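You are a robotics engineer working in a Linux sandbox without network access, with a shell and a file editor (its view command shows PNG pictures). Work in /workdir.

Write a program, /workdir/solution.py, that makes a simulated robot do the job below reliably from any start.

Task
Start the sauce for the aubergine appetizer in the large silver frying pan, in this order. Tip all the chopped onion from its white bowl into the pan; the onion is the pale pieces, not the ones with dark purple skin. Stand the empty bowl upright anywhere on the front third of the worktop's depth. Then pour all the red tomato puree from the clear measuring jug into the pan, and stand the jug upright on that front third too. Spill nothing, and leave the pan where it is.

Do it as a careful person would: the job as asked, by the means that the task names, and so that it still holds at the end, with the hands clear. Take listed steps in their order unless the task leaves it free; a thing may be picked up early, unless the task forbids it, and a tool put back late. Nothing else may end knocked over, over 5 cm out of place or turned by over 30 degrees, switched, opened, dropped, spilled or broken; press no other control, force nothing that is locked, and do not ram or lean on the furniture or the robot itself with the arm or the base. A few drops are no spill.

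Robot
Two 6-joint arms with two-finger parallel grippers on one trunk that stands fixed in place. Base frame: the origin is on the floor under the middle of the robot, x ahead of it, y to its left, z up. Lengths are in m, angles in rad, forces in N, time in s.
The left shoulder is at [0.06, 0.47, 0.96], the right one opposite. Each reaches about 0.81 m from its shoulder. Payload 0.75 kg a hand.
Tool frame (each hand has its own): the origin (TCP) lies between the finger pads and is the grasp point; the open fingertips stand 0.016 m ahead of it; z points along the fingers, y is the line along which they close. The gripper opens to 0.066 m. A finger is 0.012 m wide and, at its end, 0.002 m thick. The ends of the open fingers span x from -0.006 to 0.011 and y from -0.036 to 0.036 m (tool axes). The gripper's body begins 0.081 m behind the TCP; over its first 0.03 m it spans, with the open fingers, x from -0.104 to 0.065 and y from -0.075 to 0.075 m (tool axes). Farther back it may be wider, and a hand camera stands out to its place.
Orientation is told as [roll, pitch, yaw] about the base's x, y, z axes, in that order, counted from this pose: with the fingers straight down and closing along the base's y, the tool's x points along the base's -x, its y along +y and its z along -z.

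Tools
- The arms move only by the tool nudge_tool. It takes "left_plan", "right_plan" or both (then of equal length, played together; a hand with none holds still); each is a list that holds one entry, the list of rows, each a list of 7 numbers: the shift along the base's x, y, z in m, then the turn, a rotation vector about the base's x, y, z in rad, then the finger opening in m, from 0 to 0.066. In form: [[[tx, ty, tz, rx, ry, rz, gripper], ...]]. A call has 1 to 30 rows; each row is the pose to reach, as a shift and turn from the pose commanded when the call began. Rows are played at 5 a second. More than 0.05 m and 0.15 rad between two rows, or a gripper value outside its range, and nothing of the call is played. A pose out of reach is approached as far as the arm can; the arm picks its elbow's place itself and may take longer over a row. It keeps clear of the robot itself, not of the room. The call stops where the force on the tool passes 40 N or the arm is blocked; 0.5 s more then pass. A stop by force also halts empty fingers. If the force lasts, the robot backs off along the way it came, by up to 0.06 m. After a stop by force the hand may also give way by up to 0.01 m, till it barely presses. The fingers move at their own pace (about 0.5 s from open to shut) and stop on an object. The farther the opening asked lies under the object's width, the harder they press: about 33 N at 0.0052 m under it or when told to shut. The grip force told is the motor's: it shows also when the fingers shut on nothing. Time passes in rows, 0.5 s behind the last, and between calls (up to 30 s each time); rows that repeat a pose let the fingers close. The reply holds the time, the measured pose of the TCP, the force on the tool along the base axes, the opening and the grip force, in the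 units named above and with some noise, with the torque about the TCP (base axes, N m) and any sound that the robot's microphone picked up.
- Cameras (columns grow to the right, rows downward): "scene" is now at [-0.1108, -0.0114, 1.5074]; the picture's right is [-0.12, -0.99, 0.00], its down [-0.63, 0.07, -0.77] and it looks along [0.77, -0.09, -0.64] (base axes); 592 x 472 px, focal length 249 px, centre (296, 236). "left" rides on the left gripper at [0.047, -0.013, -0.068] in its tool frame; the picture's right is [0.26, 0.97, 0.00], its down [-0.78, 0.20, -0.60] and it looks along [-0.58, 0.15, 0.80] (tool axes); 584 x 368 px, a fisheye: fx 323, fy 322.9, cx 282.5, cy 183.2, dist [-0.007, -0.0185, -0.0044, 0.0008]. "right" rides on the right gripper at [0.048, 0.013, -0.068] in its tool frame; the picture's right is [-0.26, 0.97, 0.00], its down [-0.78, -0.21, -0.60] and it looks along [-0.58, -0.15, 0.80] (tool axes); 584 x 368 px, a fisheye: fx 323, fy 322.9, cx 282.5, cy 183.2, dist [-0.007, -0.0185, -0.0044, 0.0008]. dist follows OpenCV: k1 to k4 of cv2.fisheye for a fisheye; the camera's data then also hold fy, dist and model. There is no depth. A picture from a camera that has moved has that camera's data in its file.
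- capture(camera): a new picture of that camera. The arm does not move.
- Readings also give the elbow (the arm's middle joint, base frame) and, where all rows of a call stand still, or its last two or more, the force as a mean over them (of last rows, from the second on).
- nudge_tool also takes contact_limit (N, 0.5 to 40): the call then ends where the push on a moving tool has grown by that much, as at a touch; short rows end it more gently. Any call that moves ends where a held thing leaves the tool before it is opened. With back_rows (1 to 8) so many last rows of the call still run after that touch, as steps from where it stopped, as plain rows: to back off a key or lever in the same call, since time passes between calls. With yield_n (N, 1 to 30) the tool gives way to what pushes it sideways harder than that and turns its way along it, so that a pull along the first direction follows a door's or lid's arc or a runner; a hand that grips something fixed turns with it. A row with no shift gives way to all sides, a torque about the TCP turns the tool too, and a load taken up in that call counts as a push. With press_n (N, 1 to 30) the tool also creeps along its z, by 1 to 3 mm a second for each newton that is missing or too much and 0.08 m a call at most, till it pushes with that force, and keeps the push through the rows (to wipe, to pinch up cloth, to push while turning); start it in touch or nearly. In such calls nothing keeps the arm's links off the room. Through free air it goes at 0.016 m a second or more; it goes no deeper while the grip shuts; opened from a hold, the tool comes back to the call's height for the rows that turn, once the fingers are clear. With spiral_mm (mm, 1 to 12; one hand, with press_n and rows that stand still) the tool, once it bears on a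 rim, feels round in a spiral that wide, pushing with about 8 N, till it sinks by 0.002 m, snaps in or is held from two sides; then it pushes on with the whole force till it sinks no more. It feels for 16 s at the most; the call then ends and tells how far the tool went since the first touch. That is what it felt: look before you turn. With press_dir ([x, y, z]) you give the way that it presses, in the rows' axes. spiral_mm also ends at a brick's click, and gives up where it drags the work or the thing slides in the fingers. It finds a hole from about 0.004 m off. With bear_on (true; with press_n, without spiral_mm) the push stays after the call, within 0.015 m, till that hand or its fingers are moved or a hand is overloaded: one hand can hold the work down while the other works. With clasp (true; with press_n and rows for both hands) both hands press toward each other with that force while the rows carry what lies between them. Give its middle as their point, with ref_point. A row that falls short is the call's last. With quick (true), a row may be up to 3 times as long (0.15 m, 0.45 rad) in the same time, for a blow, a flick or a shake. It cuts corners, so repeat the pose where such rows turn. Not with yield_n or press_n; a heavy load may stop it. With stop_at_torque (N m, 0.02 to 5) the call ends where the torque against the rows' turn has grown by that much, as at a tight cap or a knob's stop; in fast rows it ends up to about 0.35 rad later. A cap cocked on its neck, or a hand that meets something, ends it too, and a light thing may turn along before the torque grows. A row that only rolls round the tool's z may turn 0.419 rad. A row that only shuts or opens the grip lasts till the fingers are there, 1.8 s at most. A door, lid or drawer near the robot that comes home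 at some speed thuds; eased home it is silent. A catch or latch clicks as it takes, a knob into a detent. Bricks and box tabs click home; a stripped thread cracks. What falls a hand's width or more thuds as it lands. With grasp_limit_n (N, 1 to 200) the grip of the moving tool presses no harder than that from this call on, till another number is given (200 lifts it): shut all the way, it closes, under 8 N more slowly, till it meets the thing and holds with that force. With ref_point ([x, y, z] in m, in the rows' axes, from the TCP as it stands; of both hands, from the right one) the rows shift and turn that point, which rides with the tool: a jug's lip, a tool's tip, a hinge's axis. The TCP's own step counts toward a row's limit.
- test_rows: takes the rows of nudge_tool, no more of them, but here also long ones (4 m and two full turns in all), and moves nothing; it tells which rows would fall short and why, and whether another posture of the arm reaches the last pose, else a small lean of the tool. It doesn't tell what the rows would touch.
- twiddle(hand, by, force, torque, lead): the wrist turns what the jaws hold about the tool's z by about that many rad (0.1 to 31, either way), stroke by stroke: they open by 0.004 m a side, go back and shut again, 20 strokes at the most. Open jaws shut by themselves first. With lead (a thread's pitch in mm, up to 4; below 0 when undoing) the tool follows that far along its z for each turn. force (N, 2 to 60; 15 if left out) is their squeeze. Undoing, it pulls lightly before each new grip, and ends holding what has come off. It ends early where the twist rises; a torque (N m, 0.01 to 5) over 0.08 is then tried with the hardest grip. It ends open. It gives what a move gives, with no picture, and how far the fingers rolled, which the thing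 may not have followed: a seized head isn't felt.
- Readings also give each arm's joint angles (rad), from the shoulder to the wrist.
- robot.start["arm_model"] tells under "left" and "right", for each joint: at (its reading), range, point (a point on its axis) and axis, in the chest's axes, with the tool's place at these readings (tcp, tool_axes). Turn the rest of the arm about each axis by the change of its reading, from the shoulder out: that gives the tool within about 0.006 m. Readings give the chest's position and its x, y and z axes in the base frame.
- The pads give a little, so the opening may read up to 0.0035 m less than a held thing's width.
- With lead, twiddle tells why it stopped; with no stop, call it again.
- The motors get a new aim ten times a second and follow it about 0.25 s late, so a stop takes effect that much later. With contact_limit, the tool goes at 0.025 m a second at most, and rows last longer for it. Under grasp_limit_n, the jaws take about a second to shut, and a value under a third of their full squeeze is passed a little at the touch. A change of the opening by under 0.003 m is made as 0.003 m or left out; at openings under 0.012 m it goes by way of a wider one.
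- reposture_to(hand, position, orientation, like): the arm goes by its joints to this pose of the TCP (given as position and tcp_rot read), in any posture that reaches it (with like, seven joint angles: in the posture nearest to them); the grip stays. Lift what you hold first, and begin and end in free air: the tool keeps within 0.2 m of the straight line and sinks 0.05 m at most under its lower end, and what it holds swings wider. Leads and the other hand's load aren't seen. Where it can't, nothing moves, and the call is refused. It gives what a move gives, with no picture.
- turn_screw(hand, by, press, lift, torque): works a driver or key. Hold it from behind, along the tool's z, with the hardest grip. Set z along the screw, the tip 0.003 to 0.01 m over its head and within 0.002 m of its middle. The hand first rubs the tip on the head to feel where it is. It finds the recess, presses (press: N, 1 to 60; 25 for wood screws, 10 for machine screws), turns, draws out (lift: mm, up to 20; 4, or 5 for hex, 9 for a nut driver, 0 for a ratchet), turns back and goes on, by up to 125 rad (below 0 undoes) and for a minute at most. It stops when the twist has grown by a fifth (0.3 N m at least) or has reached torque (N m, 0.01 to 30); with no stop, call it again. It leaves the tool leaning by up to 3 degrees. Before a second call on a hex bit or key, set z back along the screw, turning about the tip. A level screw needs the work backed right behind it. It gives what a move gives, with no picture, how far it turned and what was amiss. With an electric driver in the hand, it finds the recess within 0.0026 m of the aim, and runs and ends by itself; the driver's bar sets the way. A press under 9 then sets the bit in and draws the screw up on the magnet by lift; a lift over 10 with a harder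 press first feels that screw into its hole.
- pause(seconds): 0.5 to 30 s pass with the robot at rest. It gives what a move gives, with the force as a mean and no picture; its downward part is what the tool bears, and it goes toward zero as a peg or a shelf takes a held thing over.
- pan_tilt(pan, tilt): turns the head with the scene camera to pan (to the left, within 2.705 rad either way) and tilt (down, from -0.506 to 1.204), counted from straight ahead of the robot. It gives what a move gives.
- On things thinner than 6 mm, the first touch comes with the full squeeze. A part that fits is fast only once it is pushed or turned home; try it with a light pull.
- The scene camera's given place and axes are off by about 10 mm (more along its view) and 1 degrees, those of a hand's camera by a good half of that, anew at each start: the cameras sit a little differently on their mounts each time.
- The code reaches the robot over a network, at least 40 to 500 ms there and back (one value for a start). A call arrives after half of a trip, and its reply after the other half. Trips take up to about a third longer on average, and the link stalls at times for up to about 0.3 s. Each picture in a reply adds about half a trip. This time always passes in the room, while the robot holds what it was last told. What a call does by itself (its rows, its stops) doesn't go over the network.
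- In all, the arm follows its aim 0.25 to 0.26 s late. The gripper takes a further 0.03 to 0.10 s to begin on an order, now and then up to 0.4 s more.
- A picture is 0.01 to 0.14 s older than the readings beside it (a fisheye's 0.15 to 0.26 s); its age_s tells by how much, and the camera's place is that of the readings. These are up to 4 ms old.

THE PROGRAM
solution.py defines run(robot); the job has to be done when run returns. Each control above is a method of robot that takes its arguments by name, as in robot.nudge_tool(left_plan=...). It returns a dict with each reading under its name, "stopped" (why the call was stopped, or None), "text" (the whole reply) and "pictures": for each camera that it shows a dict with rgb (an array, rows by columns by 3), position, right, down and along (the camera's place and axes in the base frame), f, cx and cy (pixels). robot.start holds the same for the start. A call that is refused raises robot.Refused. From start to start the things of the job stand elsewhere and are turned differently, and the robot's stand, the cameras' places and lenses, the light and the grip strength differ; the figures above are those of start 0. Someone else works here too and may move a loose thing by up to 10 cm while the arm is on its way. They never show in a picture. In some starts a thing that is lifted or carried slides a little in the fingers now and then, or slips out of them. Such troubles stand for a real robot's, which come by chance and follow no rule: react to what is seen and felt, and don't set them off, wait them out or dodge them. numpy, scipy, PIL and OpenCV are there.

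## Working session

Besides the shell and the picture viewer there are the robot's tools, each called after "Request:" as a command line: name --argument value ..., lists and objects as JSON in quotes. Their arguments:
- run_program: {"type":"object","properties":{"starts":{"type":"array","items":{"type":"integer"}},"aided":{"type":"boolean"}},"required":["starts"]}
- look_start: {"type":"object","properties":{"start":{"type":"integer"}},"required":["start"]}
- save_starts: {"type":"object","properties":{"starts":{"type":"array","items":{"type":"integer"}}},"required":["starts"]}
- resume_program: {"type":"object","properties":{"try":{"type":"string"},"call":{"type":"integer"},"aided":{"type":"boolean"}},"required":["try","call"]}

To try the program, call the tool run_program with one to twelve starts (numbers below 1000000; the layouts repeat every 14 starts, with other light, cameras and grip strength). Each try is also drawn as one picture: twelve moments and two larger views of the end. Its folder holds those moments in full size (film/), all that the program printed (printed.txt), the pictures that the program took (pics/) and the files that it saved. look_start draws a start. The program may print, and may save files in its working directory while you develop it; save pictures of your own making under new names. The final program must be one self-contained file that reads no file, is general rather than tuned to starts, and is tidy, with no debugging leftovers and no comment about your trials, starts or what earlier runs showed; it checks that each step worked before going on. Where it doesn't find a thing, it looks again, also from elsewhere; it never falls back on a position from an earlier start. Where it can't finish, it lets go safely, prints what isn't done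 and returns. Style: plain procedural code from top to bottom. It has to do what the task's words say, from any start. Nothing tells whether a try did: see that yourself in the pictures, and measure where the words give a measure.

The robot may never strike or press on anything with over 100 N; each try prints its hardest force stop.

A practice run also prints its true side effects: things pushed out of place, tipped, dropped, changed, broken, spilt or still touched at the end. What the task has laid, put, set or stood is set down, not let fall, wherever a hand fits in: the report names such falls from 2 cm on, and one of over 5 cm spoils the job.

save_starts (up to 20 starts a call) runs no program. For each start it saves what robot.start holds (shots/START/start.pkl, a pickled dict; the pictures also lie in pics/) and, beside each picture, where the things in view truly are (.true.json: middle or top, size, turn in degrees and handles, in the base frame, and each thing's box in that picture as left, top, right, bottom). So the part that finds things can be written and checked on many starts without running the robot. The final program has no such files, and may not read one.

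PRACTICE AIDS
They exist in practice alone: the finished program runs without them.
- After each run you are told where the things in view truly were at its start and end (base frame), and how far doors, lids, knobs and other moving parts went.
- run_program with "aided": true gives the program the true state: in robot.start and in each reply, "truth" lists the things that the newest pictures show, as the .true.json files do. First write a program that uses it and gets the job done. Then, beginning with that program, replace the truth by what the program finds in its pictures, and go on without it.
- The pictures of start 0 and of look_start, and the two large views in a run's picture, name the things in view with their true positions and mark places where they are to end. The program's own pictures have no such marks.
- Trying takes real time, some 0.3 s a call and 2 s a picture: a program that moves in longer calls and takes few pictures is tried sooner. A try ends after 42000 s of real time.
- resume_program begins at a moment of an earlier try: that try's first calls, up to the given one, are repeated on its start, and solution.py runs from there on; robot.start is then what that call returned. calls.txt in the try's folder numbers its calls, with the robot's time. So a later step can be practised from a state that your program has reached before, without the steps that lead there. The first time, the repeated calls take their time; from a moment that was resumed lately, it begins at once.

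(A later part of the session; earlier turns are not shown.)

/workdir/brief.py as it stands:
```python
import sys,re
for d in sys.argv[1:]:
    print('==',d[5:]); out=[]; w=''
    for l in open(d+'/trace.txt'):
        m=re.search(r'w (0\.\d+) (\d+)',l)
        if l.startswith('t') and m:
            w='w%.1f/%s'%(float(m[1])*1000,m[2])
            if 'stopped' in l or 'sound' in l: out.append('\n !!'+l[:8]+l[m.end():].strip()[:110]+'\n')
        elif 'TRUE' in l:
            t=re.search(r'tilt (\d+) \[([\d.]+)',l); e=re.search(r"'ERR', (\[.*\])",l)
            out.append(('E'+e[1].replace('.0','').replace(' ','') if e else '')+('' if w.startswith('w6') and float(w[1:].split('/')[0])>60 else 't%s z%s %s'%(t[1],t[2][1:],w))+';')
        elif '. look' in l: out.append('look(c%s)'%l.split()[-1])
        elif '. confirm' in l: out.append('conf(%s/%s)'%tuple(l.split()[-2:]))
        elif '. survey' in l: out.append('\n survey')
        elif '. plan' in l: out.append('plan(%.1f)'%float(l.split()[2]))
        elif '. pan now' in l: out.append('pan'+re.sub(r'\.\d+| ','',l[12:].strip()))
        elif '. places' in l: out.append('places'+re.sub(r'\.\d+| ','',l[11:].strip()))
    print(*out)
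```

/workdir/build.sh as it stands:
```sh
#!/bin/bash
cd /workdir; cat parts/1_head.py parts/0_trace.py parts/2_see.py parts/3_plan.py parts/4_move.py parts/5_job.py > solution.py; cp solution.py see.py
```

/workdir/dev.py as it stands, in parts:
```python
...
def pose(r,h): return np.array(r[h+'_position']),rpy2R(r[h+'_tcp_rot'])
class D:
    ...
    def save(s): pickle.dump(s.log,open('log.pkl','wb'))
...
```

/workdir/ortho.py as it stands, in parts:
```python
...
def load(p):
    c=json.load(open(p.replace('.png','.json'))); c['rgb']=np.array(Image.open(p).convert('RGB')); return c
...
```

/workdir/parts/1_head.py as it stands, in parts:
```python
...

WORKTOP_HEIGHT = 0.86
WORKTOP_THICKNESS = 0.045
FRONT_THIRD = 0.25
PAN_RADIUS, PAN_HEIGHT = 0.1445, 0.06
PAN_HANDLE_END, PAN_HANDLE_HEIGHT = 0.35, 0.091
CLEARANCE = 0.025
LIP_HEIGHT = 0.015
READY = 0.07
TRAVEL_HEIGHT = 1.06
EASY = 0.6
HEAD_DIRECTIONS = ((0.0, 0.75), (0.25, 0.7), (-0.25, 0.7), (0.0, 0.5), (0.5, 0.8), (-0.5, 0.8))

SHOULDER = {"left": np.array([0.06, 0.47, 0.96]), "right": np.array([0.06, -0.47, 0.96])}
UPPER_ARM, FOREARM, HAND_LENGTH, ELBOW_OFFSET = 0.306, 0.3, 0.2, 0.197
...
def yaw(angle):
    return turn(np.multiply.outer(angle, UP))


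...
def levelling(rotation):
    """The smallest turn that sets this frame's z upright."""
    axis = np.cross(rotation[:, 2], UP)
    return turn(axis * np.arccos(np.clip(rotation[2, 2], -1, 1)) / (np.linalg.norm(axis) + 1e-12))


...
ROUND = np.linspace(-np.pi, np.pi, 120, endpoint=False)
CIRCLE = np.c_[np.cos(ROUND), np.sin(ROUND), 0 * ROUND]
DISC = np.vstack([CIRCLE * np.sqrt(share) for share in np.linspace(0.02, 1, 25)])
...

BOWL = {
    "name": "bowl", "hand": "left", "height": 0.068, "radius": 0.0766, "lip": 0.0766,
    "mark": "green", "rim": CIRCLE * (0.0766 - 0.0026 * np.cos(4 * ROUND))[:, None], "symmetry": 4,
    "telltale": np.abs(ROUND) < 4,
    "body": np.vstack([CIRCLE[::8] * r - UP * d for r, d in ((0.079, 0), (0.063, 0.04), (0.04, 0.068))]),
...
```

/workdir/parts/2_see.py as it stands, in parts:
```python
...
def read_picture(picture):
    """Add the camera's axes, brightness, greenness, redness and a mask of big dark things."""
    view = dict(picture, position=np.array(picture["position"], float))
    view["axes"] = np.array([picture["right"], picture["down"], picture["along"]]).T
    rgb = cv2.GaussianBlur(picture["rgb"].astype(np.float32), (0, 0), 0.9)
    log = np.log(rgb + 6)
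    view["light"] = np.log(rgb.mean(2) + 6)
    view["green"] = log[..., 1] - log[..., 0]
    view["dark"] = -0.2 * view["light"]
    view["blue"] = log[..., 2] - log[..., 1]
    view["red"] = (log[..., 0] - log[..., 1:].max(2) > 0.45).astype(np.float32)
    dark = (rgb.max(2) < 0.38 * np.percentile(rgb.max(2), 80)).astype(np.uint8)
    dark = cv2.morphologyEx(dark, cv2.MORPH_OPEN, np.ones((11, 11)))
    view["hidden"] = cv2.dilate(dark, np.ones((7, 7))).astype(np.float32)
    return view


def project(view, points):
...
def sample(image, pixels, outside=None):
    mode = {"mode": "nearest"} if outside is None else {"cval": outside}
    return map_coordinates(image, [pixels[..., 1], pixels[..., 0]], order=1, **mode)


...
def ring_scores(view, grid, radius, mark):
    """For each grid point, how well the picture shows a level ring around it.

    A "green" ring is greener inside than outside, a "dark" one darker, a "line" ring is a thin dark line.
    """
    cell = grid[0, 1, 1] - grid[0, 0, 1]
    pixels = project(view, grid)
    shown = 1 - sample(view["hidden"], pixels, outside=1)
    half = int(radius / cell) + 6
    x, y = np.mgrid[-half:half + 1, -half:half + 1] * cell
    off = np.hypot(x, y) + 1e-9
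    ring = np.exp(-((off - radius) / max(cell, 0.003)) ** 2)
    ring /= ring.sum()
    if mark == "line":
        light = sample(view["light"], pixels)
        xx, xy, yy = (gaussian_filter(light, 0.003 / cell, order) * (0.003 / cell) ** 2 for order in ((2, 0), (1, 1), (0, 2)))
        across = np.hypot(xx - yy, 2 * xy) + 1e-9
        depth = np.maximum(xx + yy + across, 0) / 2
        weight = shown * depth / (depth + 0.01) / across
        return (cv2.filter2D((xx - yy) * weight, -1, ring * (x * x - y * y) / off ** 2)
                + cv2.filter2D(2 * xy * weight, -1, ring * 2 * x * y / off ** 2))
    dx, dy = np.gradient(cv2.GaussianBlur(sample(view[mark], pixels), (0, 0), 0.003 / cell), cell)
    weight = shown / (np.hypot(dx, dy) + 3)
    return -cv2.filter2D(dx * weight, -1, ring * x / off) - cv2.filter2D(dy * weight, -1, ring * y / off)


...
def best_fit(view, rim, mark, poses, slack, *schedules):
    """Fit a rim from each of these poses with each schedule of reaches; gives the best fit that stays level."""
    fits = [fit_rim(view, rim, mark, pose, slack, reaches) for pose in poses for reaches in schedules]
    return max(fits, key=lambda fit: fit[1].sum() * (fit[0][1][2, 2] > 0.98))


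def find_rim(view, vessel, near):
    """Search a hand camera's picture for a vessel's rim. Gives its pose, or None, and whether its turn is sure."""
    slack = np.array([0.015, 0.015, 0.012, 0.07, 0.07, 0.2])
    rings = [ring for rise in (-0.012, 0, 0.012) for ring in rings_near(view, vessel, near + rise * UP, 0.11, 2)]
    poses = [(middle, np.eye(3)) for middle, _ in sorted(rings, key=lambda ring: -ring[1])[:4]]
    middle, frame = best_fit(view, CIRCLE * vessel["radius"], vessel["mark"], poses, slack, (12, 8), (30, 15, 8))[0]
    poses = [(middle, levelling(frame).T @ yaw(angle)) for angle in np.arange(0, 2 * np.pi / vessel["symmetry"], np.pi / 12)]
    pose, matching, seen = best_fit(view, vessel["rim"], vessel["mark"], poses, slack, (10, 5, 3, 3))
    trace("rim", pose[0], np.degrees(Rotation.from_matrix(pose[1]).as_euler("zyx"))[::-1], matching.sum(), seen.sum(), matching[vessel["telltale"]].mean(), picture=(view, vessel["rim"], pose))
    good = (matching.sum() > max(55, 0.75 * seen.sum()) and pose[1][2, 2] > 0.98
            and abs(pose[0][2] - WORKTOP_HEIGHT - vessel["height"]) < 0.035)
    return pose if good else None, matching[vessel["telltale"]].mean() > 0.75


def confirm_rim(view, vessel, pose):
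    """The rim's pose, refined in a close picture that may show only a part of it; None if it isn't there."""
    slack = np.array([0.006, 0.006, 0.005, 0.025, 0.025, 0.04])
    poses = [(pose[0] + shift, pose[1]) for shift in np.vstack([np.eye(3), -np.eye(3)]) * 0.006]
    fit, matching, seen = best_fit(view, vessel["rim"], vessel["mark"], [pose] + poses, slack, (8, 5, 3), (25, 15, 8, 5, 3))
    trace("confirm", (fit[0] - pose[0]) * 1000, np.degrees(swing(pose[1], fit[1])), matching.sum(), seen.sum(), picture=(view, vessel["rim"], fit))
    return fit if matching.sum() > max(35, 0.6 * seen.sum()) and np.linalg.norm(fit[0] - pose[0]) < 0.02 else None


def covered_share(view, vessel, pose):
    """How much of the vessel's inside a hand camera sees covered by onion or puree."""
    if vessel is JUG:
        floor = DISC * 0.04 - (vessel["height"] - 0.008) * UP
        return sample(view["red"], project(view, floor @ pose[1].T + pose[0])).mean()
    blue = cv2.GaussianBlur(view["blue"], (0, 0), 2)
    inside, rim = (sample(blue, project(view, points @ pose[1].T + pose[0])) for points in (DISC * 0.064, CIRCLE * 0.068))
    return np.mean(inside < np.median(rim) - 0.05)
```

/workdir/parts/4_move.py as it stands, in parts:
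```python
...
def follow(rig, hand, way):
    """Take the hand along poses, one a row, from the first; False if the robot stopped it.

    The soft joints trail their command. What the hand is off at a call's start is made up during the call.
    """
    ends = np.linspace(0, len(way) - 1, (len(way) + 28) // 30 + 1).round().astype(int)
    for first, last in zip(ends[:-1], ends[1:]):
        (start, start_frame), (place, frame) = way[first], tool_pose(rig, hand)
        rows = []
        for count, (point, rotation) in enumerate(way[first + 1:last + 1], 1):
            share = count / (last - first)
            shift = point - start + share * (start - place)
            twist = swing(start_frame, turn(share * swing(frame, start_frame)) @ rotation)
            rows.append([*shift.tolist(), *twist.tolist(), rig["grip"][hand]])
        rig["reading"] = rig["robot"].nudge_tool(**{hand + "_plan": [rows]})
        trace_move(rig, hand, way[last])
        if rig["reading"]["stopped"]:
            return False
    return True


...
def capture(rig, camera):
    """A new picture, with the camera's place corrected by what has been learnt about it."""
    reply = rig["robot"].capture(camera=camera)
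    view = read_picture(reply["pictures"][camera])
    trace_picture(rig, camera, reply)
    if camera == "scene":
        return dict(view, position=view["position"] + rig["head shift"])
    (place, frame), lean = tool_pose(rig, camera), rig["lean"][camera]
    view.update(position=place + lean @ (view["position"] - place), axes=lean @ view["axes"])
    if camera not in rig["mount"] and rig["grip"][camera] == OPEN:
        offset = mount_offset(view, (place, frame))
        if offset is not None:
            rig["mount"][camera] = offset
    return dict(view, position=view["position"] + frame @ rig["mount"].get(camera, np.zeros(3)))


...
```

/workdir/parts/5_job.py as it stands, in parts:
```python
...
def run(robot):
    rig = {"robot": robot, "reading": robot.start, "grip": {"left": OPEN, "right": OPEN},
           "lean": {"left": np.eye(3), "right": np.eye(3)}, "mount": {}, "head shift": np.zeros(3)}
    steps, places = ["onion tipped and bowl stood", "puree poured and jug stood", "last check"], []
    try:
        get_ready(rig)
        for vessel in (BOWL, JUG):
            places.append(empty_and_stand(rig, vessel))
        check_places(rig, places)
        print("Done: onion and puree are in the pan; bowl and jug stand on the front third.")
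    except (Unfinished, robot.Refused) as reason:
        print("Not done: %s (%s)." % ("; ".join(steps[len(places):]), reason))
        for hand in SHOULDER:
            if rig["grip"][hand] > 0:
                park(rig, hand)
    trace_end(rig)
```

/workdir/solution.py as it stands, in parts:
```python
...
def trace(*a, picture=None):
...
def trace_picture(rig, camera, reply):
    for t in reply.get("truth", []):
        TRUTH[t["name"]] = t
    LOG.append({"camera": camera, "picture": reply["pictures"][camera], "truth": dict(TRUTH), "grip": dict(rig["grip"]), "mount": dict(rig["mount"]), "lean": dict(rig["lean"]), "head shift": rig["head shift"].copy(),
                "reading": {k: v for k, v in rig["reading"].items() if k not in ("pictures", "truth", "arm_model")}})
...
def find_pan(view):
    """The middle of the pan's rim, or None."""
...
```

View /workdir/v/m.png

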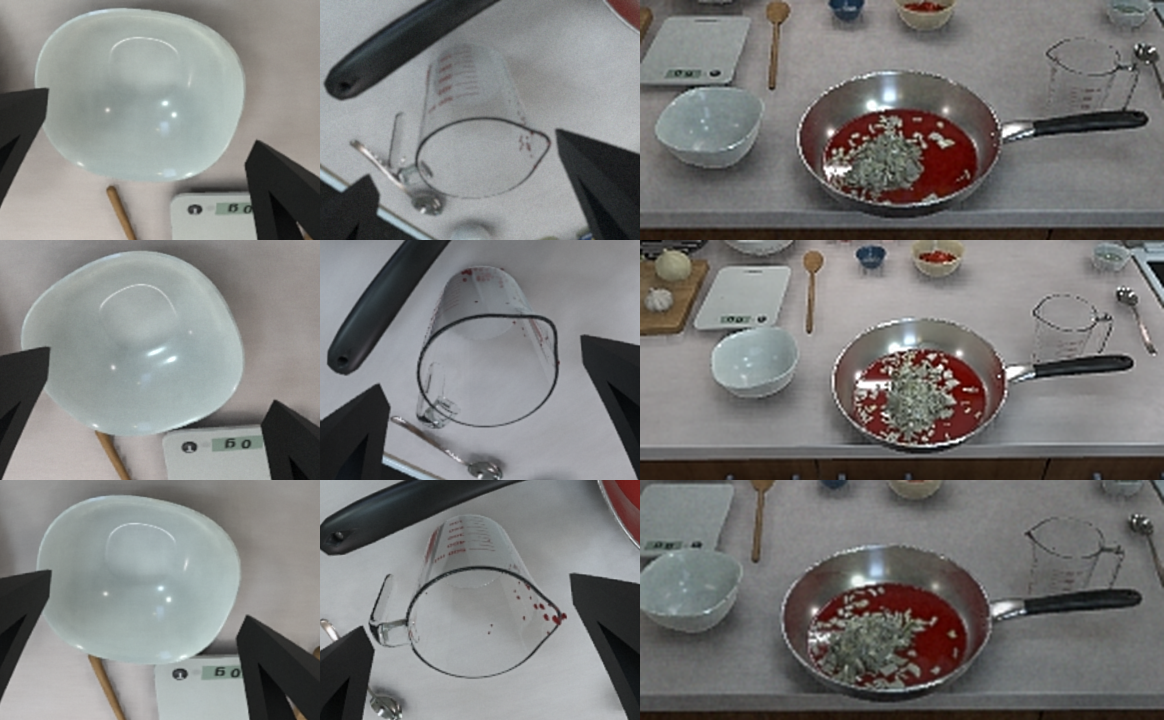

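```bash
cd /workdir; python3 brief.py runs/015_start28 runs/015_start38 runs/015_start41 runs/015_start30; ls runs/015_start28
```

```text
== 015_start28

 survey look(c0.524) E[-1,-0,-0]; conf(67/67) E[-3,-3,-1]; E[-3,-4,-1]t1 z.859 w3.5/33; t7 z.948 w3.2/33; plan(1.2) pan[-15,0,0] t9 z.967 w3.2/33; t128 z.936 w3.0/34; t5 z.856 w3.2/33; t1 z.858 w3.8/33; look(c0.0) E[0,-0,0]; 
 survey look(c0.56) E[-1,8,-0]; look(c0.454) E[-4,8,-0]; conf(76/117) E[-5,2,-3]; E[-4,-5,-6]t5 z.859 w7.0/33; t3 z.975 w6.7/33; plan(0.7) pan[-19,1,0] t4 z.992 w6.7/33; t123 z.983 w5.4/33; t17 z.853 w3.5/33; t15 z.854 w3.5/33; look(c0.0) E[-2,9,1]; 
 survey places[-4,-2,0]-39 
 survey places[4,-18,0]1 
 survey look(c0.0) E[-3,8,2]; look(c0.0) E[-1,10,1]; 
 survey places[-6,-2,0]-37 
 survey places[2,-18,0]0 
 survey look(c0.0) E[-2,8,2]; look(c0.0) E[-1,9,1];
== 015_start38

 survey look(c0.509) E[-1,-0,-1]; look(c0.511) E[-2,1,-0]; conf(67/77) E[4,9,-4]; E[5,7,-4]t1 z.859 w6.4/23; t13 z.92 w5.3/23; plan(0.7) pan[-0,-1,0] t12 z.945 w5.3/23; t118 z.944 w4.8/23; 
 !!t81.3 l stopped in row 1 (left hand): the held thing left the tool; the commanded pose is now the measured one
 look(c0.0) E[-2,-0,-1]; 
 survey look(c0.595) E[0,8,0]; conf(93/110) E[-1,10,4]; E[-2,1,1]t4 z.859 w6.7/23; t3 z.968 w6.7/23; plan(2.0) pan[-1,0,0] t6 z.982 w6.2/23; t121 z.974 w5.3/23; t11 z.856 w5.0/23; t11 z.856 w5.0/22; look(c0.001) E[2,8,1]; look(c0.0) E[1,7,2]; conf(97/108) E[-2,8,5]; E[-5,-0,1]t6 z.857 w6.2/23; t6 z.977 w6.2/23; t7 z.857 w6.2/24; t7 z.856 w6.2/23; look(c0.0) E[1,7,0]; 
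 survey places[0,2,0]-42 
 survey places[8,4,0]-17
== 015_start41

 survey look(c0.486) E[-2,-3,2]; conf(62/69) E[-5,-1,0]; E[-5,-2,0]t1 z.859 w3.3/33; t4 z.957 w3.3/33; plan(1.3) pan[0,-7,0] t6 z.971 w3.3/33; t126 z.926 w3.0/33; t0 z.86 w3.3/33; t0 z.86 w3.3/33; look(c0.0) E[-1,-2,1]; 
 survey look(c0.389) E[-5,1,1]; conf(94/104) E[-3,3,2]; E[-0,-2,0]t4 z.859 w6.9/33; t2 z.957 w3.3/33; plan(1.5) pan[14,-2,0] t3 z.954 w2.6/33; t124 z.003 w2.3/34; t1 z.859 w2.3/33; t2 z.858 w2.3/33; look(c0.0) E[-3,1,2]; 
 survey places[-4,0,0]-27 
 survey places[4,4,0]-18
== 015_start30

 survey look(c0.512) E[0,-1,-1]; conf(48/79) E[-4,-12,7]; E[-2,-11,7]t1 z.859 w6.9/22; 
 !!t38.2 l stopped in row 10 (left hand): the held thing left the tool; the commanded pose is now the measured one
 t0 z.86 w0.0/17; look(c0.467) E[4,-2,0]; look(c0.476) E[2,-0,0]; conf(62/74) E[-15,-7,-3]; E[-15,-10,-3]t0 z.86 w4.3/22; t7 z.954 w3.8/22; plan(1.1) pan[0,0,0] t7 z.955 w3.9/22; t127 z.932 w3.6/22; t1 z.86 w4.2/22; t0 z.86 w4.1/22; look(c0.0) E[1,-2,-0]; 
 survey look(c0.63) E[-5,-4,0]; conf(89/108) E[2,-10,3]; E[5,-15,-0]t5 z.857 w6.4/22; t5 z.984 w6.4/22; plan(1.8) pan[-0,-0,0] t6 z.995 w6.4/22; t122 z.97 w6.2/21; t5 z.857 w6.2/22; t5 z.857 w6.2/22; look(c0.0) E[-2,-4,1]; 
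 survey places[6,4,0]-41 
 survey places[14,-2,0]-27
calls.txt
film
film.png
fit01.png
fit02.png
fit03.png
fit04.png
fit05.png
fit06.png
fit07.png
fit08.png
fit09.png
fit10.png
fit11.png
log.pkl
pics
printed.txt
solution.py
trace.txt
```

```bash
cd /workdir; cp -r parts parts_015
python3 - <<'E'
import re
def sub(f,a,b):
    s=open('parts/'+f).read(); assert s.count(a)==1,(f,a,s.count(a)); open('parts/'+f,'w').write(s.replace(a,b))
sub('1_head.py','''WORKTOP_HEIGHT = 0.86
WORKTOP_THICKNESS = 0.045
FRONT_THIRD = 0.25
PAN_RADIUS, PAN_HEIGHT = 0.1445, 0.06
PAN_HANDLE_END, PAN_HANDLE_HEIGHT = 0.35, 0.091
CLEARANCE = 0.025
LIP_HEIGHT = 0.015
READY = 0.07
TRAVEL_HEIGHT = 1.06
EASY = 0.6
HEAD_DIRECTIONS''','''# Sizes of the worktop and the pan.
WORKTOP_HEIGHT, WORKTOP_THICKNESS, FRONT_THIRD = 0.86, 0.045, 0.25
PAN_RADIUS, PAN_HEIGHT = 0.1445, 0.06
PAN_HANDLE_END, PAN_HANDLE_HEIGHT = 0.35, 0.091

CLEARANCE = 0.025       # kept under the hand and a tipped vessel
LIP_HEIGHT = 0.015      # least height of the pouring lip over the pan's rim
READY = 0.07            # distance from the grasp at which the last look is taken
TRAVEL_HEIGHT = 1.06    # an empty hand crosses the worktop no lower than this
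EASY = 0.6              # an ease of reach that is ample
HEAD_DIRECTIONS''')
sub('1_head.py','''SHOULDER = {''','''# The arms: links, joint ranges, the outline of an open fingertip and a hull of the hand (tool axes).
SHOULDER = {''')
sub('1_head.py','''BOWL = {
    "name": "bowl", "hand": "left", "height": 0.068, "radius": 0.0766, "lip": 0.0766,
    "mark": "green", "rim": CIRCLE * (0.0766 - 0.0026 * np.cos(4 * ROUND))[:, None], "symmetry": 4,
    "telltale": np.abs(ROUND) < 4,''','''# mark: how the rim shows in a picture; telltale: the part of the rim that tells how the vessel is turned;
# in sight: where the rim's middle should lie for a look (tool axes); grasp: the tool's pose in the vessel's frame;
# carry: height of the foot while carried; tilts, tilt rates: the stages of tipping (degrees, degrees a second);
# rolls: angles between the vessel's x and the way it tips, in order of liking (degrees).
BOWL = {
    "name": "bowl", "hand": "left", "height": 0.068, "radius": 0.0766, "lip": 0.0766,
    "mark": "green", "rim": CIRCLE * (0.0766 - 0.0026 * np.cos(4 * ROUND))[:, None], "symmetry": 4,
    "telltale": np.full(len(ROUND), True),''')
sub('2_see.py','''"""Add the camera's axes, brightness, greenness, redness and a mask of big dark things."""''','''"""Add the camera's axes, layers of brightness and colour, and a mask of big dark things."""''')
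sub('2_see.py','''        xx, xy, yy = (gaussian_filter(light, 0.003 / cell, order) * (0.003 / cell) ** 2 for order in ((2, 0), (1, 1), (0, 2)))
''','''        xx, xy, yy = (gaussian_filter(light, blur, order) * blur ** 2 for order in ((2, 0), (1, 1), (0, 2)))
''')
sub('2_see.py','''    half = int(radius / cell) + 6
''','''    half, blur = int(radius / cell) + 6, 0.003 / cell
''')
sub('2_see.py','''(0, 0), 0.003 / cell), cell)''','''(0, 0), blur), cell)''')
sub('2_see.py','''    poses = [(middle, levelling(frame).T @ yaw(angle)) for angle in np.arange(0, 2 * np.pi / vessel["symmetry"], np.pi / 12)]
''','''    angles = np.arange(0, 2 * np.pi / vessel["symmetry"], np.pi / 12)
    poses = [(middle, levelling(frame).T @ yaw(angle)) for angle in angles]
''')
sub('2_see.py','''    poses = [(pose[0] + shift, pose[1]) for shift in np.vstack([np.eye(3), -np.eye(3)]) * 0.006]
    fit, matching, seen = best_fit(view, vessel["rim"], vessel["mark"], [pose] + poses, slack, (8, 5, 3), (25, 15, 8, 5, 3))
''','''    poses = [pose] + [(pose[0] + shift, pose[1]) for shift in np.vstack([np.eye(3), -np.eye(3)]) * 0.006]
    fit, matching, seen = best_fit(view, vessel["rim"], vessel["mark"], poses, slack, (8, 5, 3), (25, 15, 8, 5, 3))
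''')
sub('2_see.py','''    inside, rim = (sample(blue, project(view, points @ pose[1].T + pose[0])) for points in (DISC * 0.064, CIRCLE * 0.068))
''','''    inside, rim = (sample(blue, project(view, points @ pose[1].T + pose[0]))
                   for points in (DISC * 0.064, CIRCLE * 0.068))
''')
sub('4_move.py','''        rig["reading"] = rig["robot"].nudge_tool(**{hand + "_plan": [rows]})
''','''        try:
            rig["reading"] = rig["robot"].nudge_tool(**{hand + "_plan": [rows]})
        except rig["robot"].Refused:
            trace("REFUSED", rows)
            return False
''')
sub('4_move.py','''from the first; False if the robot stopped it.''','''from the first; False if the robot stopped or refused that.''')
sub('4_move.py','''    reply = rig["robot"].capture(camera=camera)
    view = read_picture(reply["pictures"][camera])
    trace_picture(rig, camera, reply)
''','''    view = read_picture(rig["robot"].capture(camera=camera)["pictures"][camera])
    trace_picture(rig, camera, {"pictures": {camera: {k: v for k, v in view.items() if k not in ("axes", "light", "green", "dark", "blue", "red", "hidden")}}})
''')
sub('5_job.py','''Done: onion and puree are in the pan; bowl and jug stand on the front third.''','''Done: the bowl and the jug are emptied into the pan and stand on the front third.''')
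E
cat > final.sh <<'E'
#!/bin/bash
cd /workdir; cat parts/1_head.py parts/2_see.py parts/3_plan.py parts/4_move.py parts/5_job.py | grep -v '^ *trace' > solution.py
E
chmod +x final.sh; ./final.sh; wc solution.py; awk 'length>120{print FILENAME": "FNR": "length}' solution.py; python3 -m pyflakes solution.py; python3 -m pycodestyle --max-line-length=120 solution.py | head; python3 -c "import solution"; grep -n -i "trace\|truth\|start[0-9]" solution.py
```

```text
  870  5373 41315 solution.py
python3.13: No module named pyflakes
python3.13: No module named pycodestyle
```

```bash
cd /workdir; python3 - <<'E'
import ast,collections
src=open('solution.py').read(); t=ast.parse(src)
loads=collections.Counter(n.id for n in ast.walk(t) if isinstance(n,ast.Name) and isinstance(n.ctx,ast.Load))
for n in t.body:
    names=[n.name] if isinstance(n,(ast.FunctionDef,ast.ClassDef)) else [x.id for x in ast.walk(n) if isinstance(x,ast.Name) and isinstance(x.ctx,ast.Store)] if isinstance(n,ast.Assign) else [a.asname or a.name for a in n.names] if isinstance(n,(ast.Import,ast.ImportFrom)) else []
    for k in names:
        if not loads[k]: print('unused global',k)
    if isinstance(n,ast.FunctionDef):
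        L={x.id for x in ast.walk(n) if isinstance(x,ast.Name) and isinstance(x.ctx,ast.Load)}
        S={x.id for x in ast.walk(n) if isinstance(x,ast.Name) and isinstance(x.ctx,ast.Store)}|{a.arg for x in ast.walk(n) if isinstance(x,ast.arguments) for a in x.args}
        if S-L-{'_'}: print(n.name,'unused',S-L-{'_'})
import re,solution as s
for k in s.BOWL:
    if len(re.findall(r'\["%s"\]'%k,src))==0: print('unused key',k)
E
tail -25 solution.py; head -20 runs/015_start28/calls.txt; ls runs/015_start28/pics | head -30
```

```text
unused global run
    for _ in range(2):
        in_place = True
        for index, vessel in enumerate((BOWL, JUG)):
            kitchen, seen = survey(rig, vessel, places[index], 0)
            if overhang(vessel, kitchen, seen) > 0:
                places[index], in_place = empty_and_stand(rig, vessel, places[index]), False
        if in_place:
            return


def run(robot):
    rig = {"robot": robot, "reading": robot.start, "grip": {"left": OPEN, "right": OPEN},
           "lean": {"left": np.eye(3), "right": np.eye(3)}, "mount": {}, "head shift": np.zeros(3)}
    steps, places = ["onion tipped and bowl stood", "puree poured and jug stood", "last check"], []
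    try:
        get_ready(rig)
        for vessel in (BOWL, JUG):
            places.append(empty_and_stand(rig, vessel))
        check_places(rig, places)
        print("Done: the bowl and the jug are emptied into the pan and stand on the front third.")
    except (Unfinished, robot.Refused) as reason:
        print("Not done: %s (%s)." % ("; ".join(steps[len(places):]), reason))
        for hand in SHOULDER:
            if rig["grip"][hand] > 0:
                park(rig, hand)
1 2.9 s nudge_tool
2 3.3 s capture
3 8.7 s nudge_tool
4 9.1 s capture
5 10.9 s pan_tilt
6 11.3 s capture
7 15.6 s nudge_tool
8 16.1 s capture
9 17.2 s capture
10 20.4 s nudge_tool
11 21.8 s nudge_tool
12 23.2 s nudge_tool
13 23.6 s capture
14 26.3 s nudge_tool
15 27.8 s nudge_tool
16 29.0 s nudge_tool
17 30.9 s nudge_tool
18 32.2 s nudge_tool
19 33.7 s nudge_tool
20 35.6 s nudge_tool
000_left.json
000_left.png
000_right.json
000_right.png
000_scene.json
000_scene.png
002_left.json
002_left.png
005_right.json
005_right.png
007_scene.json
007_scene.png
009_left.json
009_left.png
010_scene.json
010_scene.png
015_left.json
015_left.png
025_scene.json
025_scene.png
028_scene.json
028_scene.png
030_scene.json
030_scene.png
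036_scene.json
036_scene.png
052_scene.json
052_scene.png
054_scene.json
054_scene.png
```

Request:
run_program --starts '[100,101,102,103,104,105,106,107,108,109,110,111]' --aided false

```text
start 100: the program ran to its end; ended at 179 s after 96 calls; force stops 0; side effects: none; picture: runs/016_start100/film.png
truly, at the start (base frame, m): onion bowl middle [0.459, 0.237, 0.895], turned 153.0 degrees; frying pan middle [0.45, -0.153, 0.905], turned -90.0 degrees; worktop top [0.482, 0.214, 0.86], turned -90.0 degrees; tomato jug middle [0.515, -0.332, 0.92], turned -90.0 degrees
truly, at the end (base frame, m): onion bowl middle [0.465, 0.242, 0.895], turned 170.0 degrees; frying pan middle [0.449, -0.153, 0.905], turned -91.0 degrees; worktop top [0.482, 0.214, 0.86], turned -90.0 degrees; tomato jug middle [0.547, -0.343, 0.92], turned -87.0 degrees; aubergine bowl middle [0.48, 0.75, 0.903], turned -90.0 degrees; oven temperature knob middle [0.332, -0.657, 0.811], turned to 0.0 degrees (shut 0.0, open 250.0); oven mode knob middle [0.332, -0.772, 0.811], turned to 0.0 degrees (shut 0.0, open 120.0); aubergine middle [0.685, 0.649, 0.923], turned -98.0 degrees; garlic bulb middle [0.69, 0.49, 0.908], turned -90.0 degrees; tablespoon middle [0.65, -0.5, 0.869], turned 0.0 degrees
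truly, parts that move: oven temperature knob turns from 0 (shut) to 250 (open) degrees: 0 at the start, 0 to 0 on the way, 0 at the end; oven mode knob turns from 0 (shut) to 120 (open) degrees: 0 at the start, 0 to 0 on the way, 0 at the end; kitchen scale tare button slides from 0 (shut) to 2 (open) mm: -0 at the start, -0 to -0 on the way, -0 at the end; top narrow drawer slides from 0 (shut) to 380 (open) mm: 0 at the start, 0 to 0 on the way, 0 at the end; second narrow drawer slides from 0 (shut) to 380 (open) mm: 0 at the start, 0 to 0 on the way, 0 at the end
Done: the bowl and the jug are emptied into the pan and stand on the front third.

start 101: the program ran to its end; ended at 175 s after 100 calls; force stops 0; side effects: none; picture: runs/016_start101/film.png
truly, at the start (base frame, m): onion bowl middle [0.567, 0.223, 0.895], turned 7.0 degrees; frying pan middle [0.5, -0.153, 0.905], turned -90.0 degrees; worktop top [0.532, 0.214, 0.86], turned -90.0 degrees; tomato jug middle [0.565, -0.332, 0.92], turned -90.0 degrees; aubergine bowl middle [0.53, 0.75, 0.903], turned -90.0 degrees
truly, at the end (base frame, m): onion bowl middle [0.551, 0.222, 0.895], turned 14.0 degrees; frying pan middle [0.5, -0.153, 0.905], turned -90.0 degrees; worktop top [0.532, 0.214, 0.86], turned -90.0 degrees; tomato jug middle [0.575, -0.321, 0.92], turned -96.0 degrees; aubergine bowl middle [0.53, 0.75, 0.903], turned -90.0 degrees; oven temperature knob middle [0.382, -0.657, 0.811], turned to 0.0 degrees (shut 0.0, open 250.0); oven mode knob middle [0.382, -0.772, 0.811], turned to 0.0 degrees (shut 0.0, open 120.0)
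truly, parts that move: oven temperature knob turns from 0 (shut) to 250 (open) degrees: 0 at the start, 0 to 0 on the way, 0 at the end; oven mode knob turns from 0 (shut) to 120 (open) degrees: 0 at the start, 0 to 0 on the way, 0 at the end; kitchen scale tare button slides from 0 (shut) to 2 (open) mm: -0 at the start, -0 to -0 on the way, -0 at the end; top narrow drawer slides from 0 (shut) to 380 (open) mm: 0 at the start, 0 to 0 on the way, 0 at the end; second narrow drawer slides from 0 (shut) to 380 (open) mm: 0 at the start, 0 to 0 on the way, 0 at the end
Done: the bowl and the jug are emptied into the pan and stand on the front third.

start 102: the program ran to its end; ended at 186 s after 96 calls; force stops 0; side effects: none; picture: runs/016_start102/film.png
truly, at the start (base frame, m): onion bowl middle [0.514, 0.268, 0.895], turned -41.0 degrees; frying pan middle [0.5, -0.103, 0.905], turned -90.0 degrees; tomato jug middle [0.565, -0.282, 0.92], turned -90.0 degrees
truly, at the end (base frame, m): onion bowl middle [0.504, 0.264, 0.895], turned -43.0 degrees; frying pan middle [0.499, -0.103, 0.905], turned -90.0 degrees; worktop top [0.532, 0.264, 0.86], turned -90.0 degrees; tomato jug middle [0.589, -0.3, 0.92], turned -107.0 degrees; oven temperature knob middle [0.382, -0.607, 0.811], turned to 0.0 degrees (shut 0.0, open 250.0); oven mode knob middle [0.382, -0.722, 0.811], turned to 0.0 degrees (shut 0.0, open 120.0); aubergine bowl middle [0.53, 0.8, 0.903], turned -90.0 degrees
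truly, parts that move: oven temperature knob turns from 0 (shut) to 250 (open) degrees: 0 at the start, 0 to 0 on the way, 0 at the end; oven mode knob turns from 0 (shut) to 120 (open) degrees: 0 at the start, 0 to 0 on the way, 0 at the end; kitchen scale tare button slides from 0 (shut) to 2 (open) mm: -0 at the start, -0 to -0 on the way, -0 at the end; top narrow drawer slides from 0 (shut) to 380 (open) mm: 0 at the start, 0 to 0 on the way, 0 at the end; second narrow drawer slides from 0 (shut) to 380 (open) mm: 0 at the start, 0 to 0 on the way, 0 at the end
Done: the bowl and the jug are emptied into the pan and stand on the front third.

start 103: the program ran to its end; ended at 183 s after 102 calls; force stops 0; side effects: none; picture: runs/016_start103/film.png
truly, at the start (base frame, m): onion bowl middle [0.58, 0.273, 0.895], turned -71.0 degrees; frying pan middle [0.55, -0.103, 0.905], turned -90.0 degrees; worktop top [0.582, 0.264, 0.86], turned -90.0 degrees; tomato jug middle [0.615, -0.282, 0.92], turned -90.0 degrees
truly, at the end (base frame, m): onion bowl middle [0.584, 0.276, 0.895], turned -68.0 degrees; frying pan middle [0.55, -0.103, 0.905], turned -90.0 degrees; worktop top [0.582, 0.264, 0.86], turned -90.0 degrees; tomato jug middle [0.651, -0.273, 0.92], turned -81.0 degrees; oven temperature knob middle [0.432, -0.607, 0.811], turned to 0.0 degrees (shut 0.0, open 250.0); oven mode knob middle [0.432, -0.722, 0.811], turned to 0.0 degrees (shut 0.0, open 120.0); aubergine bowl middle [0.58, 0.8, 0.903], turned -90.0 degrees
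truly, parts that move: oven temperature knob turns from 0 (shut) to 250 (open) degrees: 0 at the start, 0 to 0 on the way, 0 at the end; oven mode knob turns from 0 (shut) to 120 (open) degrees: 0 at the start, 0 to 0 on the way, 0 at the end; kitchen scale tare button slides from 0 (shut) to 2 (open) mm: -0 at the start, -0 to -0 on the way, -0 at the end; top narrow drawer slides from 0 (shut) to 380 (open) mm: 0 at the start, 0 to 0 on the way, 0 at the end; second narrow drawer slides from 0 (shut) to 380 (open) mm: 0 at the start, 0 to 0 on the way, 0 at the end
Done: the bowl and the jug are emptied into the pan and stand on the front third.

start 104: the program ran to its end; ended at 205 s after 102 calls; force stops 0; side effects: none; picture: runs/016_start104/film.png
truly, at the start (base frame, m): onion bowl middle [0.556, 0.26, 0.895], turned -172.0 degrees; frying pan middle [0.5, -0.103, 0.905], turned -90.0 degrees; tomato jug middle [0.565, -0.282, 0.92], turned -90.0 degrees; aubergine bowl middle [0.53, 0.8, 0.903], turned -90.0 degrees
truly, at the end (base frame, m): onion bowl middle [0.557, 0.28, 0.895], turned -167.0 degrees; frying pan middle [0.5, -0.103, 0.905], turned -90.0 degrees; worktop top [0.532, 0.264, 0.86], turned -90.0 degrees; tomato jug middle [0.588, -0.277, 0.92], turned -96.0 degrees; oven temperature knob middle [0.382, -0.607, 0.811], turned to 0.0 degrees (shut 0.0, open 250.0); oven mode knob middle [0.382, -0.722, 0.811], turned to 0.0 degrees (shut 0.0, open 120.0); aubergine bowl middle [0.53, 0.8, 0.903], turned -90.0 degrees
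truly, parts that move: oven temperature knob turns from 0 (shut) to 250 (open) degrees: 0 at the start, 0 to 0 on the way, 0 at the end; oven mode knob turns from 0 (shut) to 120 (open) degrees: 0 at the start, 0 to 0 on the way, 0 at the end; kitchen scale tare button slides from 0 (shut) to 2 (open) mm: -0 at the start, -0 to -0 on the way, -0 at the end; top narrow drawer slides from 0 (shut) to 380 (open) mm: 0 at the start, 0 to 0 on the way, 0 at the end; second narrow drawer slides from 0 (shut) to 380 (open) mm: 0 at the start, 0 to 0 on the way, 0 at the end
Done: the bowl and the jug are emptied into the pan and stand on the front third.

start 105: the program ran to its end; ended at 205 s after 102 calls; force stops 0; side effects: none; picture: runs/016_start105/film.png
truly, at the start (base frame, m): onion bowl middle [0.618, 0.218, 0.895], turned 3.0 degrees; frying pan middle [0.55, -0.153, 0.905], turned -90.0 degrees; worktop top [0.582, 0.214, 0.86], turned -90.0 degrees; tomato jug middle [0.615, -0.332, 0.92], turned -90.0 degrees; aubergine bowl middle [0.58, 0.75, 0.903], turned -90.0 degrees
truly, at the end (base frame, m): onion bowl middle [0.609, 0.216, 0.895], turned 5.0 degrees; frying pan middle [0.55, -0.153, 0.905], turned -90.0 degrees; worktop top [0.582, 0.214, 0.86], turned -90.0 degrees; tomato jug middle [0.648, -0.31, 0.92], turned -89.0 degrees; oven temperature knob middle [0.432, -0.657, 0.811], turned to 0.0 degrees (shut 0.0, open 250.0); aubergine bowl middle [0.58, 0.75, 0.903], turned -90.0 degrees; oven mode knob middle [0.432, -0.772, 0.811], turned to 0.0 degrees (shut 0.0, open 120.0)
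truly, parts that move: oven temperature knob turns from 0 (shut) to 250 (open) degrees: 0 at the start, 0 to 0 on the way, 0 at the end; oven mode knob turns from 0 (shut) to 120 (open) degrees: 0 at the start, 0 to 0 on the way, 0 at the end; kitchen scale tare button slides from 0 (shut) to 2 (open) mm: -0 at the start, -0 to -0 on the way, -0 at the end; top narrow drawer slides from 0 (shut) to 380 (open) mm: 0 at the start, 0 to 0 on the way, 0 at the end; second narrow drawer slides from 0 (shut) to 380 (open) mm: 0 at the start, 0 to 0 on the way, 0 at the end
Done: the bowl and the jug are emptied into the pan and stand on the front third.

start 106: the program ran to its end; ended at 199 s after 90 calls; force stops 0; side effects: none; picture: runs/016_start106/film.png
truly, at the start (base frame, m): onion bowl middle [0.501, 0.284, 0.895], turned 111.0 degrees; frying pan middle [0.45, -0.103, 0.905], turned -90.0 degrees; tomato jug middle [0.515, -0.282, 0.92], turned -90.0 degrees
truly, at the end (base frame, m): onion bowl middle [0.515, 0.282, 0.895], turned 130.0 degrees; frying pan middle [0.45, -0.103, 0.905], turned -90.0 degrees; worktop top [0.482, 0.264, 0.86], turned -90.0 degrees; tomato jug middle [0.529, -0.276, 0.92], turned -98.0 degrees; oven temperature knob middle [0.332, -0.607, 0.811], turned to 0.0 degrees (shut 0.0, open 250.0); aubergine bowl middle [0.48, 0.8, 0.903], turned -90.0 degrees; oven mode knob middle [0.332, -0.722, 0.811], turned to 0.0 degrees (shut 0.0, open 120.0); garlic bulb middle [0.69, 0.54, 0.908], turned -90.0 degrees; aubergine middle [0.685, 0.699, 0.923], turned -98.0 degrees
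truly, parts that move: oven temperature knob turns from 0 (shut) to 250 (open) degrees: 0 at the start, 0 to 0 on the way, 0 at the end; oven mode knob turns from 0 (shut) to 120 (open) degrees: 0 at the start, 0 to 0 on the way, 0 at the end; kitchen scale tare button slides from 0 (shut) to 2 (open) mm: -0 at the start, -0 to -0 on the way, -0 at the end; top narrow drawer slides from 0 (shut) to 380 (open) mm: 0 at the start, 0 to 0 on the way, 0 at the end; second narrow drawer slides from 0 (shut) to 380 (open) mm: 0 at the start, 0 to 0 on the way, 0 at the end
Done: the bowl and the jug are emptied into the pan and stand on the front third.

start 107: the program ran to its end; ended at 172 s after 98 calls; force stops 0; side effects: none; picture: runs/016_start107/film.png
truly, at the start (base frame, m): onion bowl middle [0.462, 0.236, 0.895], turned 75.0 degrees; frying pan middle [0.45, -0.153, 0.905], turned -90.0 degrees; worktop top [0.482, 0.214, 0.86], turned -90.0 degrees; tomato jug middle [0.515, -0.332, 0.92], turned -90.0 degrees; aubergine bowl middle [0.48, 0.75, 0.903], turned -90.0 degrees
truly, at the end (base frame, m): onion bowl middle [0.468, 0.236, 0.895], turned 79.0 degrees; frying pan middle [0.45, -0.153, 0.905], turned -90.0 degrees; worktop top [0.482, 0.214, 0.86], turned -90.0 degrees; tomato jug middle [0.519, -0.323, 0.92], turned -95.0 degrees; aubergine bowl middle [0.48, 0.75, 0.903], turned -90.0 degrees; oven temperature knob middle [0.332, -0.657, 0.811], turned to 0.0 degrees (shut 0.0, open 250.0); garlic bulb middle [0.69, 0.49, 0.908], turned -90.0 degrees; aubergine middle [0.685, 0.649, 0.923], turned -98.0 degrees; oven mode knob middle [0.332, -0.772, 0.811], turned to 0.0 degrees (shut 0.0, open 120.0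); tablespoon middle [0.65, -0.5, 0.869], turned 0.0 degrees
truly, parts that move: oven temperature knob turns from 0 (shut) to 250 (open) degrees: 0 at the start, 0 to 0 on the way, 0 at the end; oven mode knob turns from 0 (shut) to 120 (open) degrees: 0 at the start, 0 to 0 on the way, 0 at the end; kitchen scale tare button slides from 0 (shut) to 2 (open) mm: -0 at the start, -0 to -0 on the way, -0 at the end; top narrow drawer slides from 0 (shut) to 380 (open) mm: 0 at the start, 0 to 0 on the way, 0 at the end; second narrow drawer slides from 0 (shut) to 380 (open) mm: 0 at the start, 0 to 0 on the way, 0 at the end
Done: the bowl and the jug are emptied into the pan and stand on the front third.

start 108: the program ran to its end; ended at 191 s after 94 calls; force stops 0; side effects: none; picture: runs/016_start108/film.png
truly, at the start (base frame, m): onion bowl middle [0.489, 0.282, 0.895], turned -104.0 degrees; frying pan middle [0.45, -0.103, 0.905], turned -90.0 degrees; worktop top [0.482, 0.264, 0.86], turned -90.0 degrees; tomato jug middle [0.515, -0.282, 0.92], turned -90.0 degrees
truly, at the end (base frame, m): onion bowl middle [0.487, 0.282, 0.895], turned -101.0 degrees; frying pan middle [0.45, -0.103, 0.905], turned -90.0 degrees; worktop top [0.482, 0.264, 0.86], turned -90.0 degrees; tomato jug middle [0.517, -0.272, 0.92], turned -112.0 degrees; oven temperature knob middle [0.332, -0.607, 0.811], turned to 0.0 degrees (shut 0.0, open 250.0); aubergine bowl middle [0.48, 0.8, 0.903], turned -90.0 degrees; oven mode knob middle [0.332, -0.722, 0.811], turned to 0.0 degrees (shut 0.0, open 120.0); garlic bulb middle [0.69, 0.54, 0.908], turned -90.0 degrees; aubergine middle [0.685, 0.699, 0.923], turned -98.0 degrees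; tablespoon middle [0.65, -0.45, 0.869], turned 0.0 degrees
truly, parts that move: oven temperature knob turns from 0 (shut) to 250 (open) degrees: 0 at the start, 0 to 0 on the way, 0 at the end; oven mode knob turns from 0 (shut) to 120 (open) degrees: 0 at the start, 0 to 0 on the way, 0 at the end; kitchen scale tare button slides from 0 (shut) to 2 (open) mm: -0 at the start, -0 to -0 on the way, -0 at the end; top narrow drawer slides from 0 (shut) to 380 (open) mm: 0 at the start, 0 to 0 on the way, 0 at the end; second narrow drawer slides from 0 (shut) to 380 (open) mm: 0 at the start, 0 to 0 on the way, 0 at the end
Done: the bowl and the jug are emptied into the pan and stand on the front third.

start 109: the program ran to its end; ended at 173 s after 96 calls; force stops 0; side effects: none; picture: runs/016_start109/film.png
truly, at the start (base frame, m): onion bowl middle [0.565, 0.27, 0.895], turned 95.0 degrees; frying pan middle [0.5, -0.103, 0.905], turned -90.0 degrees; worktop top [0.532, 0.264, 0.86], turned -90.0 degrees; tomato jug middle [0.565, -0.282, 0.92], turned -90.0 degrees; aubergine bowl middle [0.53, 0.8, 0.903], turned -90.0 degrees
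truly, at the end (base frame, m): onion bowl middle [0.558, 0.278, 0.895], turned 100.0 degrees; frying pan middle [0.5, -0.103, 0.905], turned -90.0 degrees; worktop top [0.532, 0.264, 0.86], turned -90.0 degrees; tomato jug middle [0.575, -0.287, 0.92], turned -98.0 degrees; oven temperature knob middle [0.382, -0.607, 0.811], turned to 0.0 degrees (shut 0.0, open 250.0); oven mode knob middle [0.382, -0.722, 0.811], turned to 0.0 degrees (shut 0.0, open 120.0); aubergine bowl middle [0.53, 0.8, 0.903], turned -90.0 degrees; front left ring knob middle [0.382, -0.838, 0.811], turned to 270.0 degrees (shut 270.0, open 0.0)
truly, parts that move: oven temperature knob turns from 0 (shut) to 250 (open) degrees: 0 at the start, 0 to 0 on the way, 0 at the end; oven mode knob turns from 0 (shut) to 120 (open) degrees: 0 at the start, 0 to 0 on the way, 0 at the end; kitchen scale tare button slides from 0 (shut) to 2 (open) mm: -0 at the start, -0 to -0 on the way, -0 at the end; top narrow drawer slides from 0 (shut) to 380 (open) mm: 0 at the start, 0 to 0 on the way, 0 at the end; second narrow drawer slides from 0 (shut) to 380 (open) mm: 0 at the start, 0 to 0 on the way, 0 at the end; front left ring knob turns from 270 (shut) to 0 (open) degrees: 270 at the start, 270 to 270 on the way, 270 at the end
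Done: the bowl and the jug are emptied into the pan and stand on the front third.

start 110: the program ran to its end; ended at 178 s after 98 calls; force stops 0; side effects: none; picture: runs/016_start110/film.png
truly, at the start (base frame, m): onion bowl middle [0.535, 0.265, 0.895], turned -144.0 degrees; frying pan middle [0.5, -0.103, 0.905], turned -90.0 degrees; worktop top [0.532, 0.264, 0.86], turned -90.0 degrees; tomato jug middle [0.565, -0.282, 0.92], turned -90.0 degrees
truly, at the end (base frame, m): onion bowl middle [0.535, 0.268, 0.895], turned -146.0 degrees; frying pan middle [0.5, -0.103, 0.905], turned -90.0 degrees; worktop top [0.532, 0.264, 0.86], turned -90.0 degrees; tomato jug middle [0.576, -0.266, 0.92], turned -91.0 degrees; oven temperature knob middle [0.382, -0.607, 0.811], turned to 0.0 degrees (shut 0.0, open 250.0); aubergine bowl middle [0.53, 0.8, 0.903], turned -90.0 degrees; oven mode knob middle [0.382, -0.722, 0.811], turned to 0.0 degrees (shut 0.0, open 120.0)
truly, parts that move: oven temperature knob turns from 0 (shut) to 250 (open) degrees: 0 at the start, 0 to 0 on the way, 0 at the end; oven mode knob turns from 0 (shut) to 120 (open) degrees: 0 at the start, 0 to 0 on the way, 0 at the end; kitchen scale tare button slides from 0 (shut) to 2 (open) mm: -0 at the start, -0 to -0 on the way, -0 at the end; top narrow drawer slides from 0 (shut) to 380 (open) mm: 0 at the start, 0 to 0 on the way, 0 at the end; second narrow drawer slides from 0 (shut) to 380 (open) mm: 0 at the start, 0 to 0 on the way, 0 at the end
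Done: the bowl and the jug are emptied into the pan and stand on the front third.

start 111: the program ran to its end; ended at 209 s after 112 calls; force stops 0; side effects: none; picture: runs/016_start111/film.png
truly, at the start (base frame, m): onion bowl middle [0.557, 0.284, 0.895], turned 76.0 degrees; frying pan middle [0.5, -0.103, 0.905], turned -90.0 degrees; worktop top [0.532, 0.264, 0.86], turned -90.0 degrees; tomato jug middle [0.565, -0.282, 0.92], turned -90.0 degrees; aubergine bowl middle [0.53, 0.8, 0.903], turned -90.0 degrees
truly, at the end (base frame, m): onion bowl middle [0.55, 0.288, 0.895], turned 73.0 degrees; frying pan middle [0.498, -0.103, 0.905], turned -91.0 degrees; worktop top [0.532, 0.264, 0.86], turned -90.0 degrees; tomato jug middle [0.573, -0.274, 0.92], turned -95.0 degrees; oven temperature knob middle [0.382, -0.607, 0.811], turned to 0.0 degrees (shut 0.0, open 250.0); oven mode knob middle [0.382, -0.722, 0.811], turned to 0.0 degrees (shut 0.0, open 120.0); aubergine bowl middle [0.53, 0.8, 0.903], turned -90.0 degrees; front left ring knob middle [0.382, -0.838, 0.811], turned to 270.0 degrees (shut 270.0, open 0.0)
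truly, parts that move: oven temperature knob turns from 0 (shut) to 250 (open) degrees: 0 at the start, 0 to 0 on the way, 0 at the end; oven mode knob turns from 0 (shut) to 120 (open) degrees: 0 at the start, 0 to 0 on the way, 0 at the end; kitchen scale tare button slides from 0 (shut) to 2 (open) mm: -0 at the start, -0 to -0 on the way, -0 at the end; top narrow drawer slides from 0 (shut) to 380 (open) mm: 0 at the start, 0 to 0 on the way, 0 at the end; second narrow drawer slides from 0 (shut) to 380 (open) mm: 0 at the start, 0 to 0 on the way, 0 at the end; front left ring knob turns from 270 (shut) to 0 (open) degrees: 270 at the start, 270 to 270 on the way, 270 at the end
Done: the bowl and the jug are emptied into the pan and stand on the front third.
```

```bash
cd /workdir; cat > ends2.py <<'E'
import sys,glob,json
import numpy as np
from PIL import Image, ImageDraw
import solution as s
out=sys.argv[1]; ims=[]
for d in sys.argv[2:]:
    last=lambda c: sorted(glob.glob(d+'/pics/*_%s.png'%c))[-1]
    l,r,sc=[Image.open(last(c)).convert('RGB') for c in('left','right','scene')]
    pic=json.load(open(last('scene')[:-4]+'.json')); pic['rgb']=np.array(sc)
    v=s.read_picture(pic); c=s.project(v,s.find_pan(v)).round().astype(int)
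    row=[l.crop((130,0,450,240)),r.crop((130,0,450,240)),sc.crop((c[0]-135,c[1]-50,c[0]+115,c[1]+60)).resize((545,240),Image.LANCZOS)]
    ImageDraw.Draw(row[0]).text((4,4),d.split('start')[-1],fill=(255,0,0)); ims.append(row)
W=Image.new('RGB',(1185,240*len(ims)))
for k,row in enumerate(ims):
    for j,i in enumerate(row): W.paste(i,(320*j,240*k))
W.save(out)
E
python3 ends2.py v/m1.png runs/016_start10[0-3]; python3 ends2.py v/m2.png runs/016_start10[4-7]; python3 ends2.py v/m3.png runs/016_start10[89] runs/016_start11[01]; for d in runs/016_*; do echo $d $(ls $d/pics/*_left.png | wc -l) $(ls $d/pics/*_right.png | wc -l) $(ls $d/pics/*_scene.png | wc -l); done; cmp solution.py runs/016_start100/solution.py && cp solution.py solution_016.py
```

```text
runs/016_start100 6 5 8
runs/016_start101 6 7 8
runs/016_start102 5 5 8
runs/016_start103 5 6 8
runs/016_start104 5 7 8
runs/016_start105 6 6 8
runs/016_start106 5 5 8
runs/016_start107 5 6 8
runs/016_start108 5 5 8
runs/016_start109 7 5 8
runs/016_start110 5 6 8
runs/016_start111 9 5 8
```

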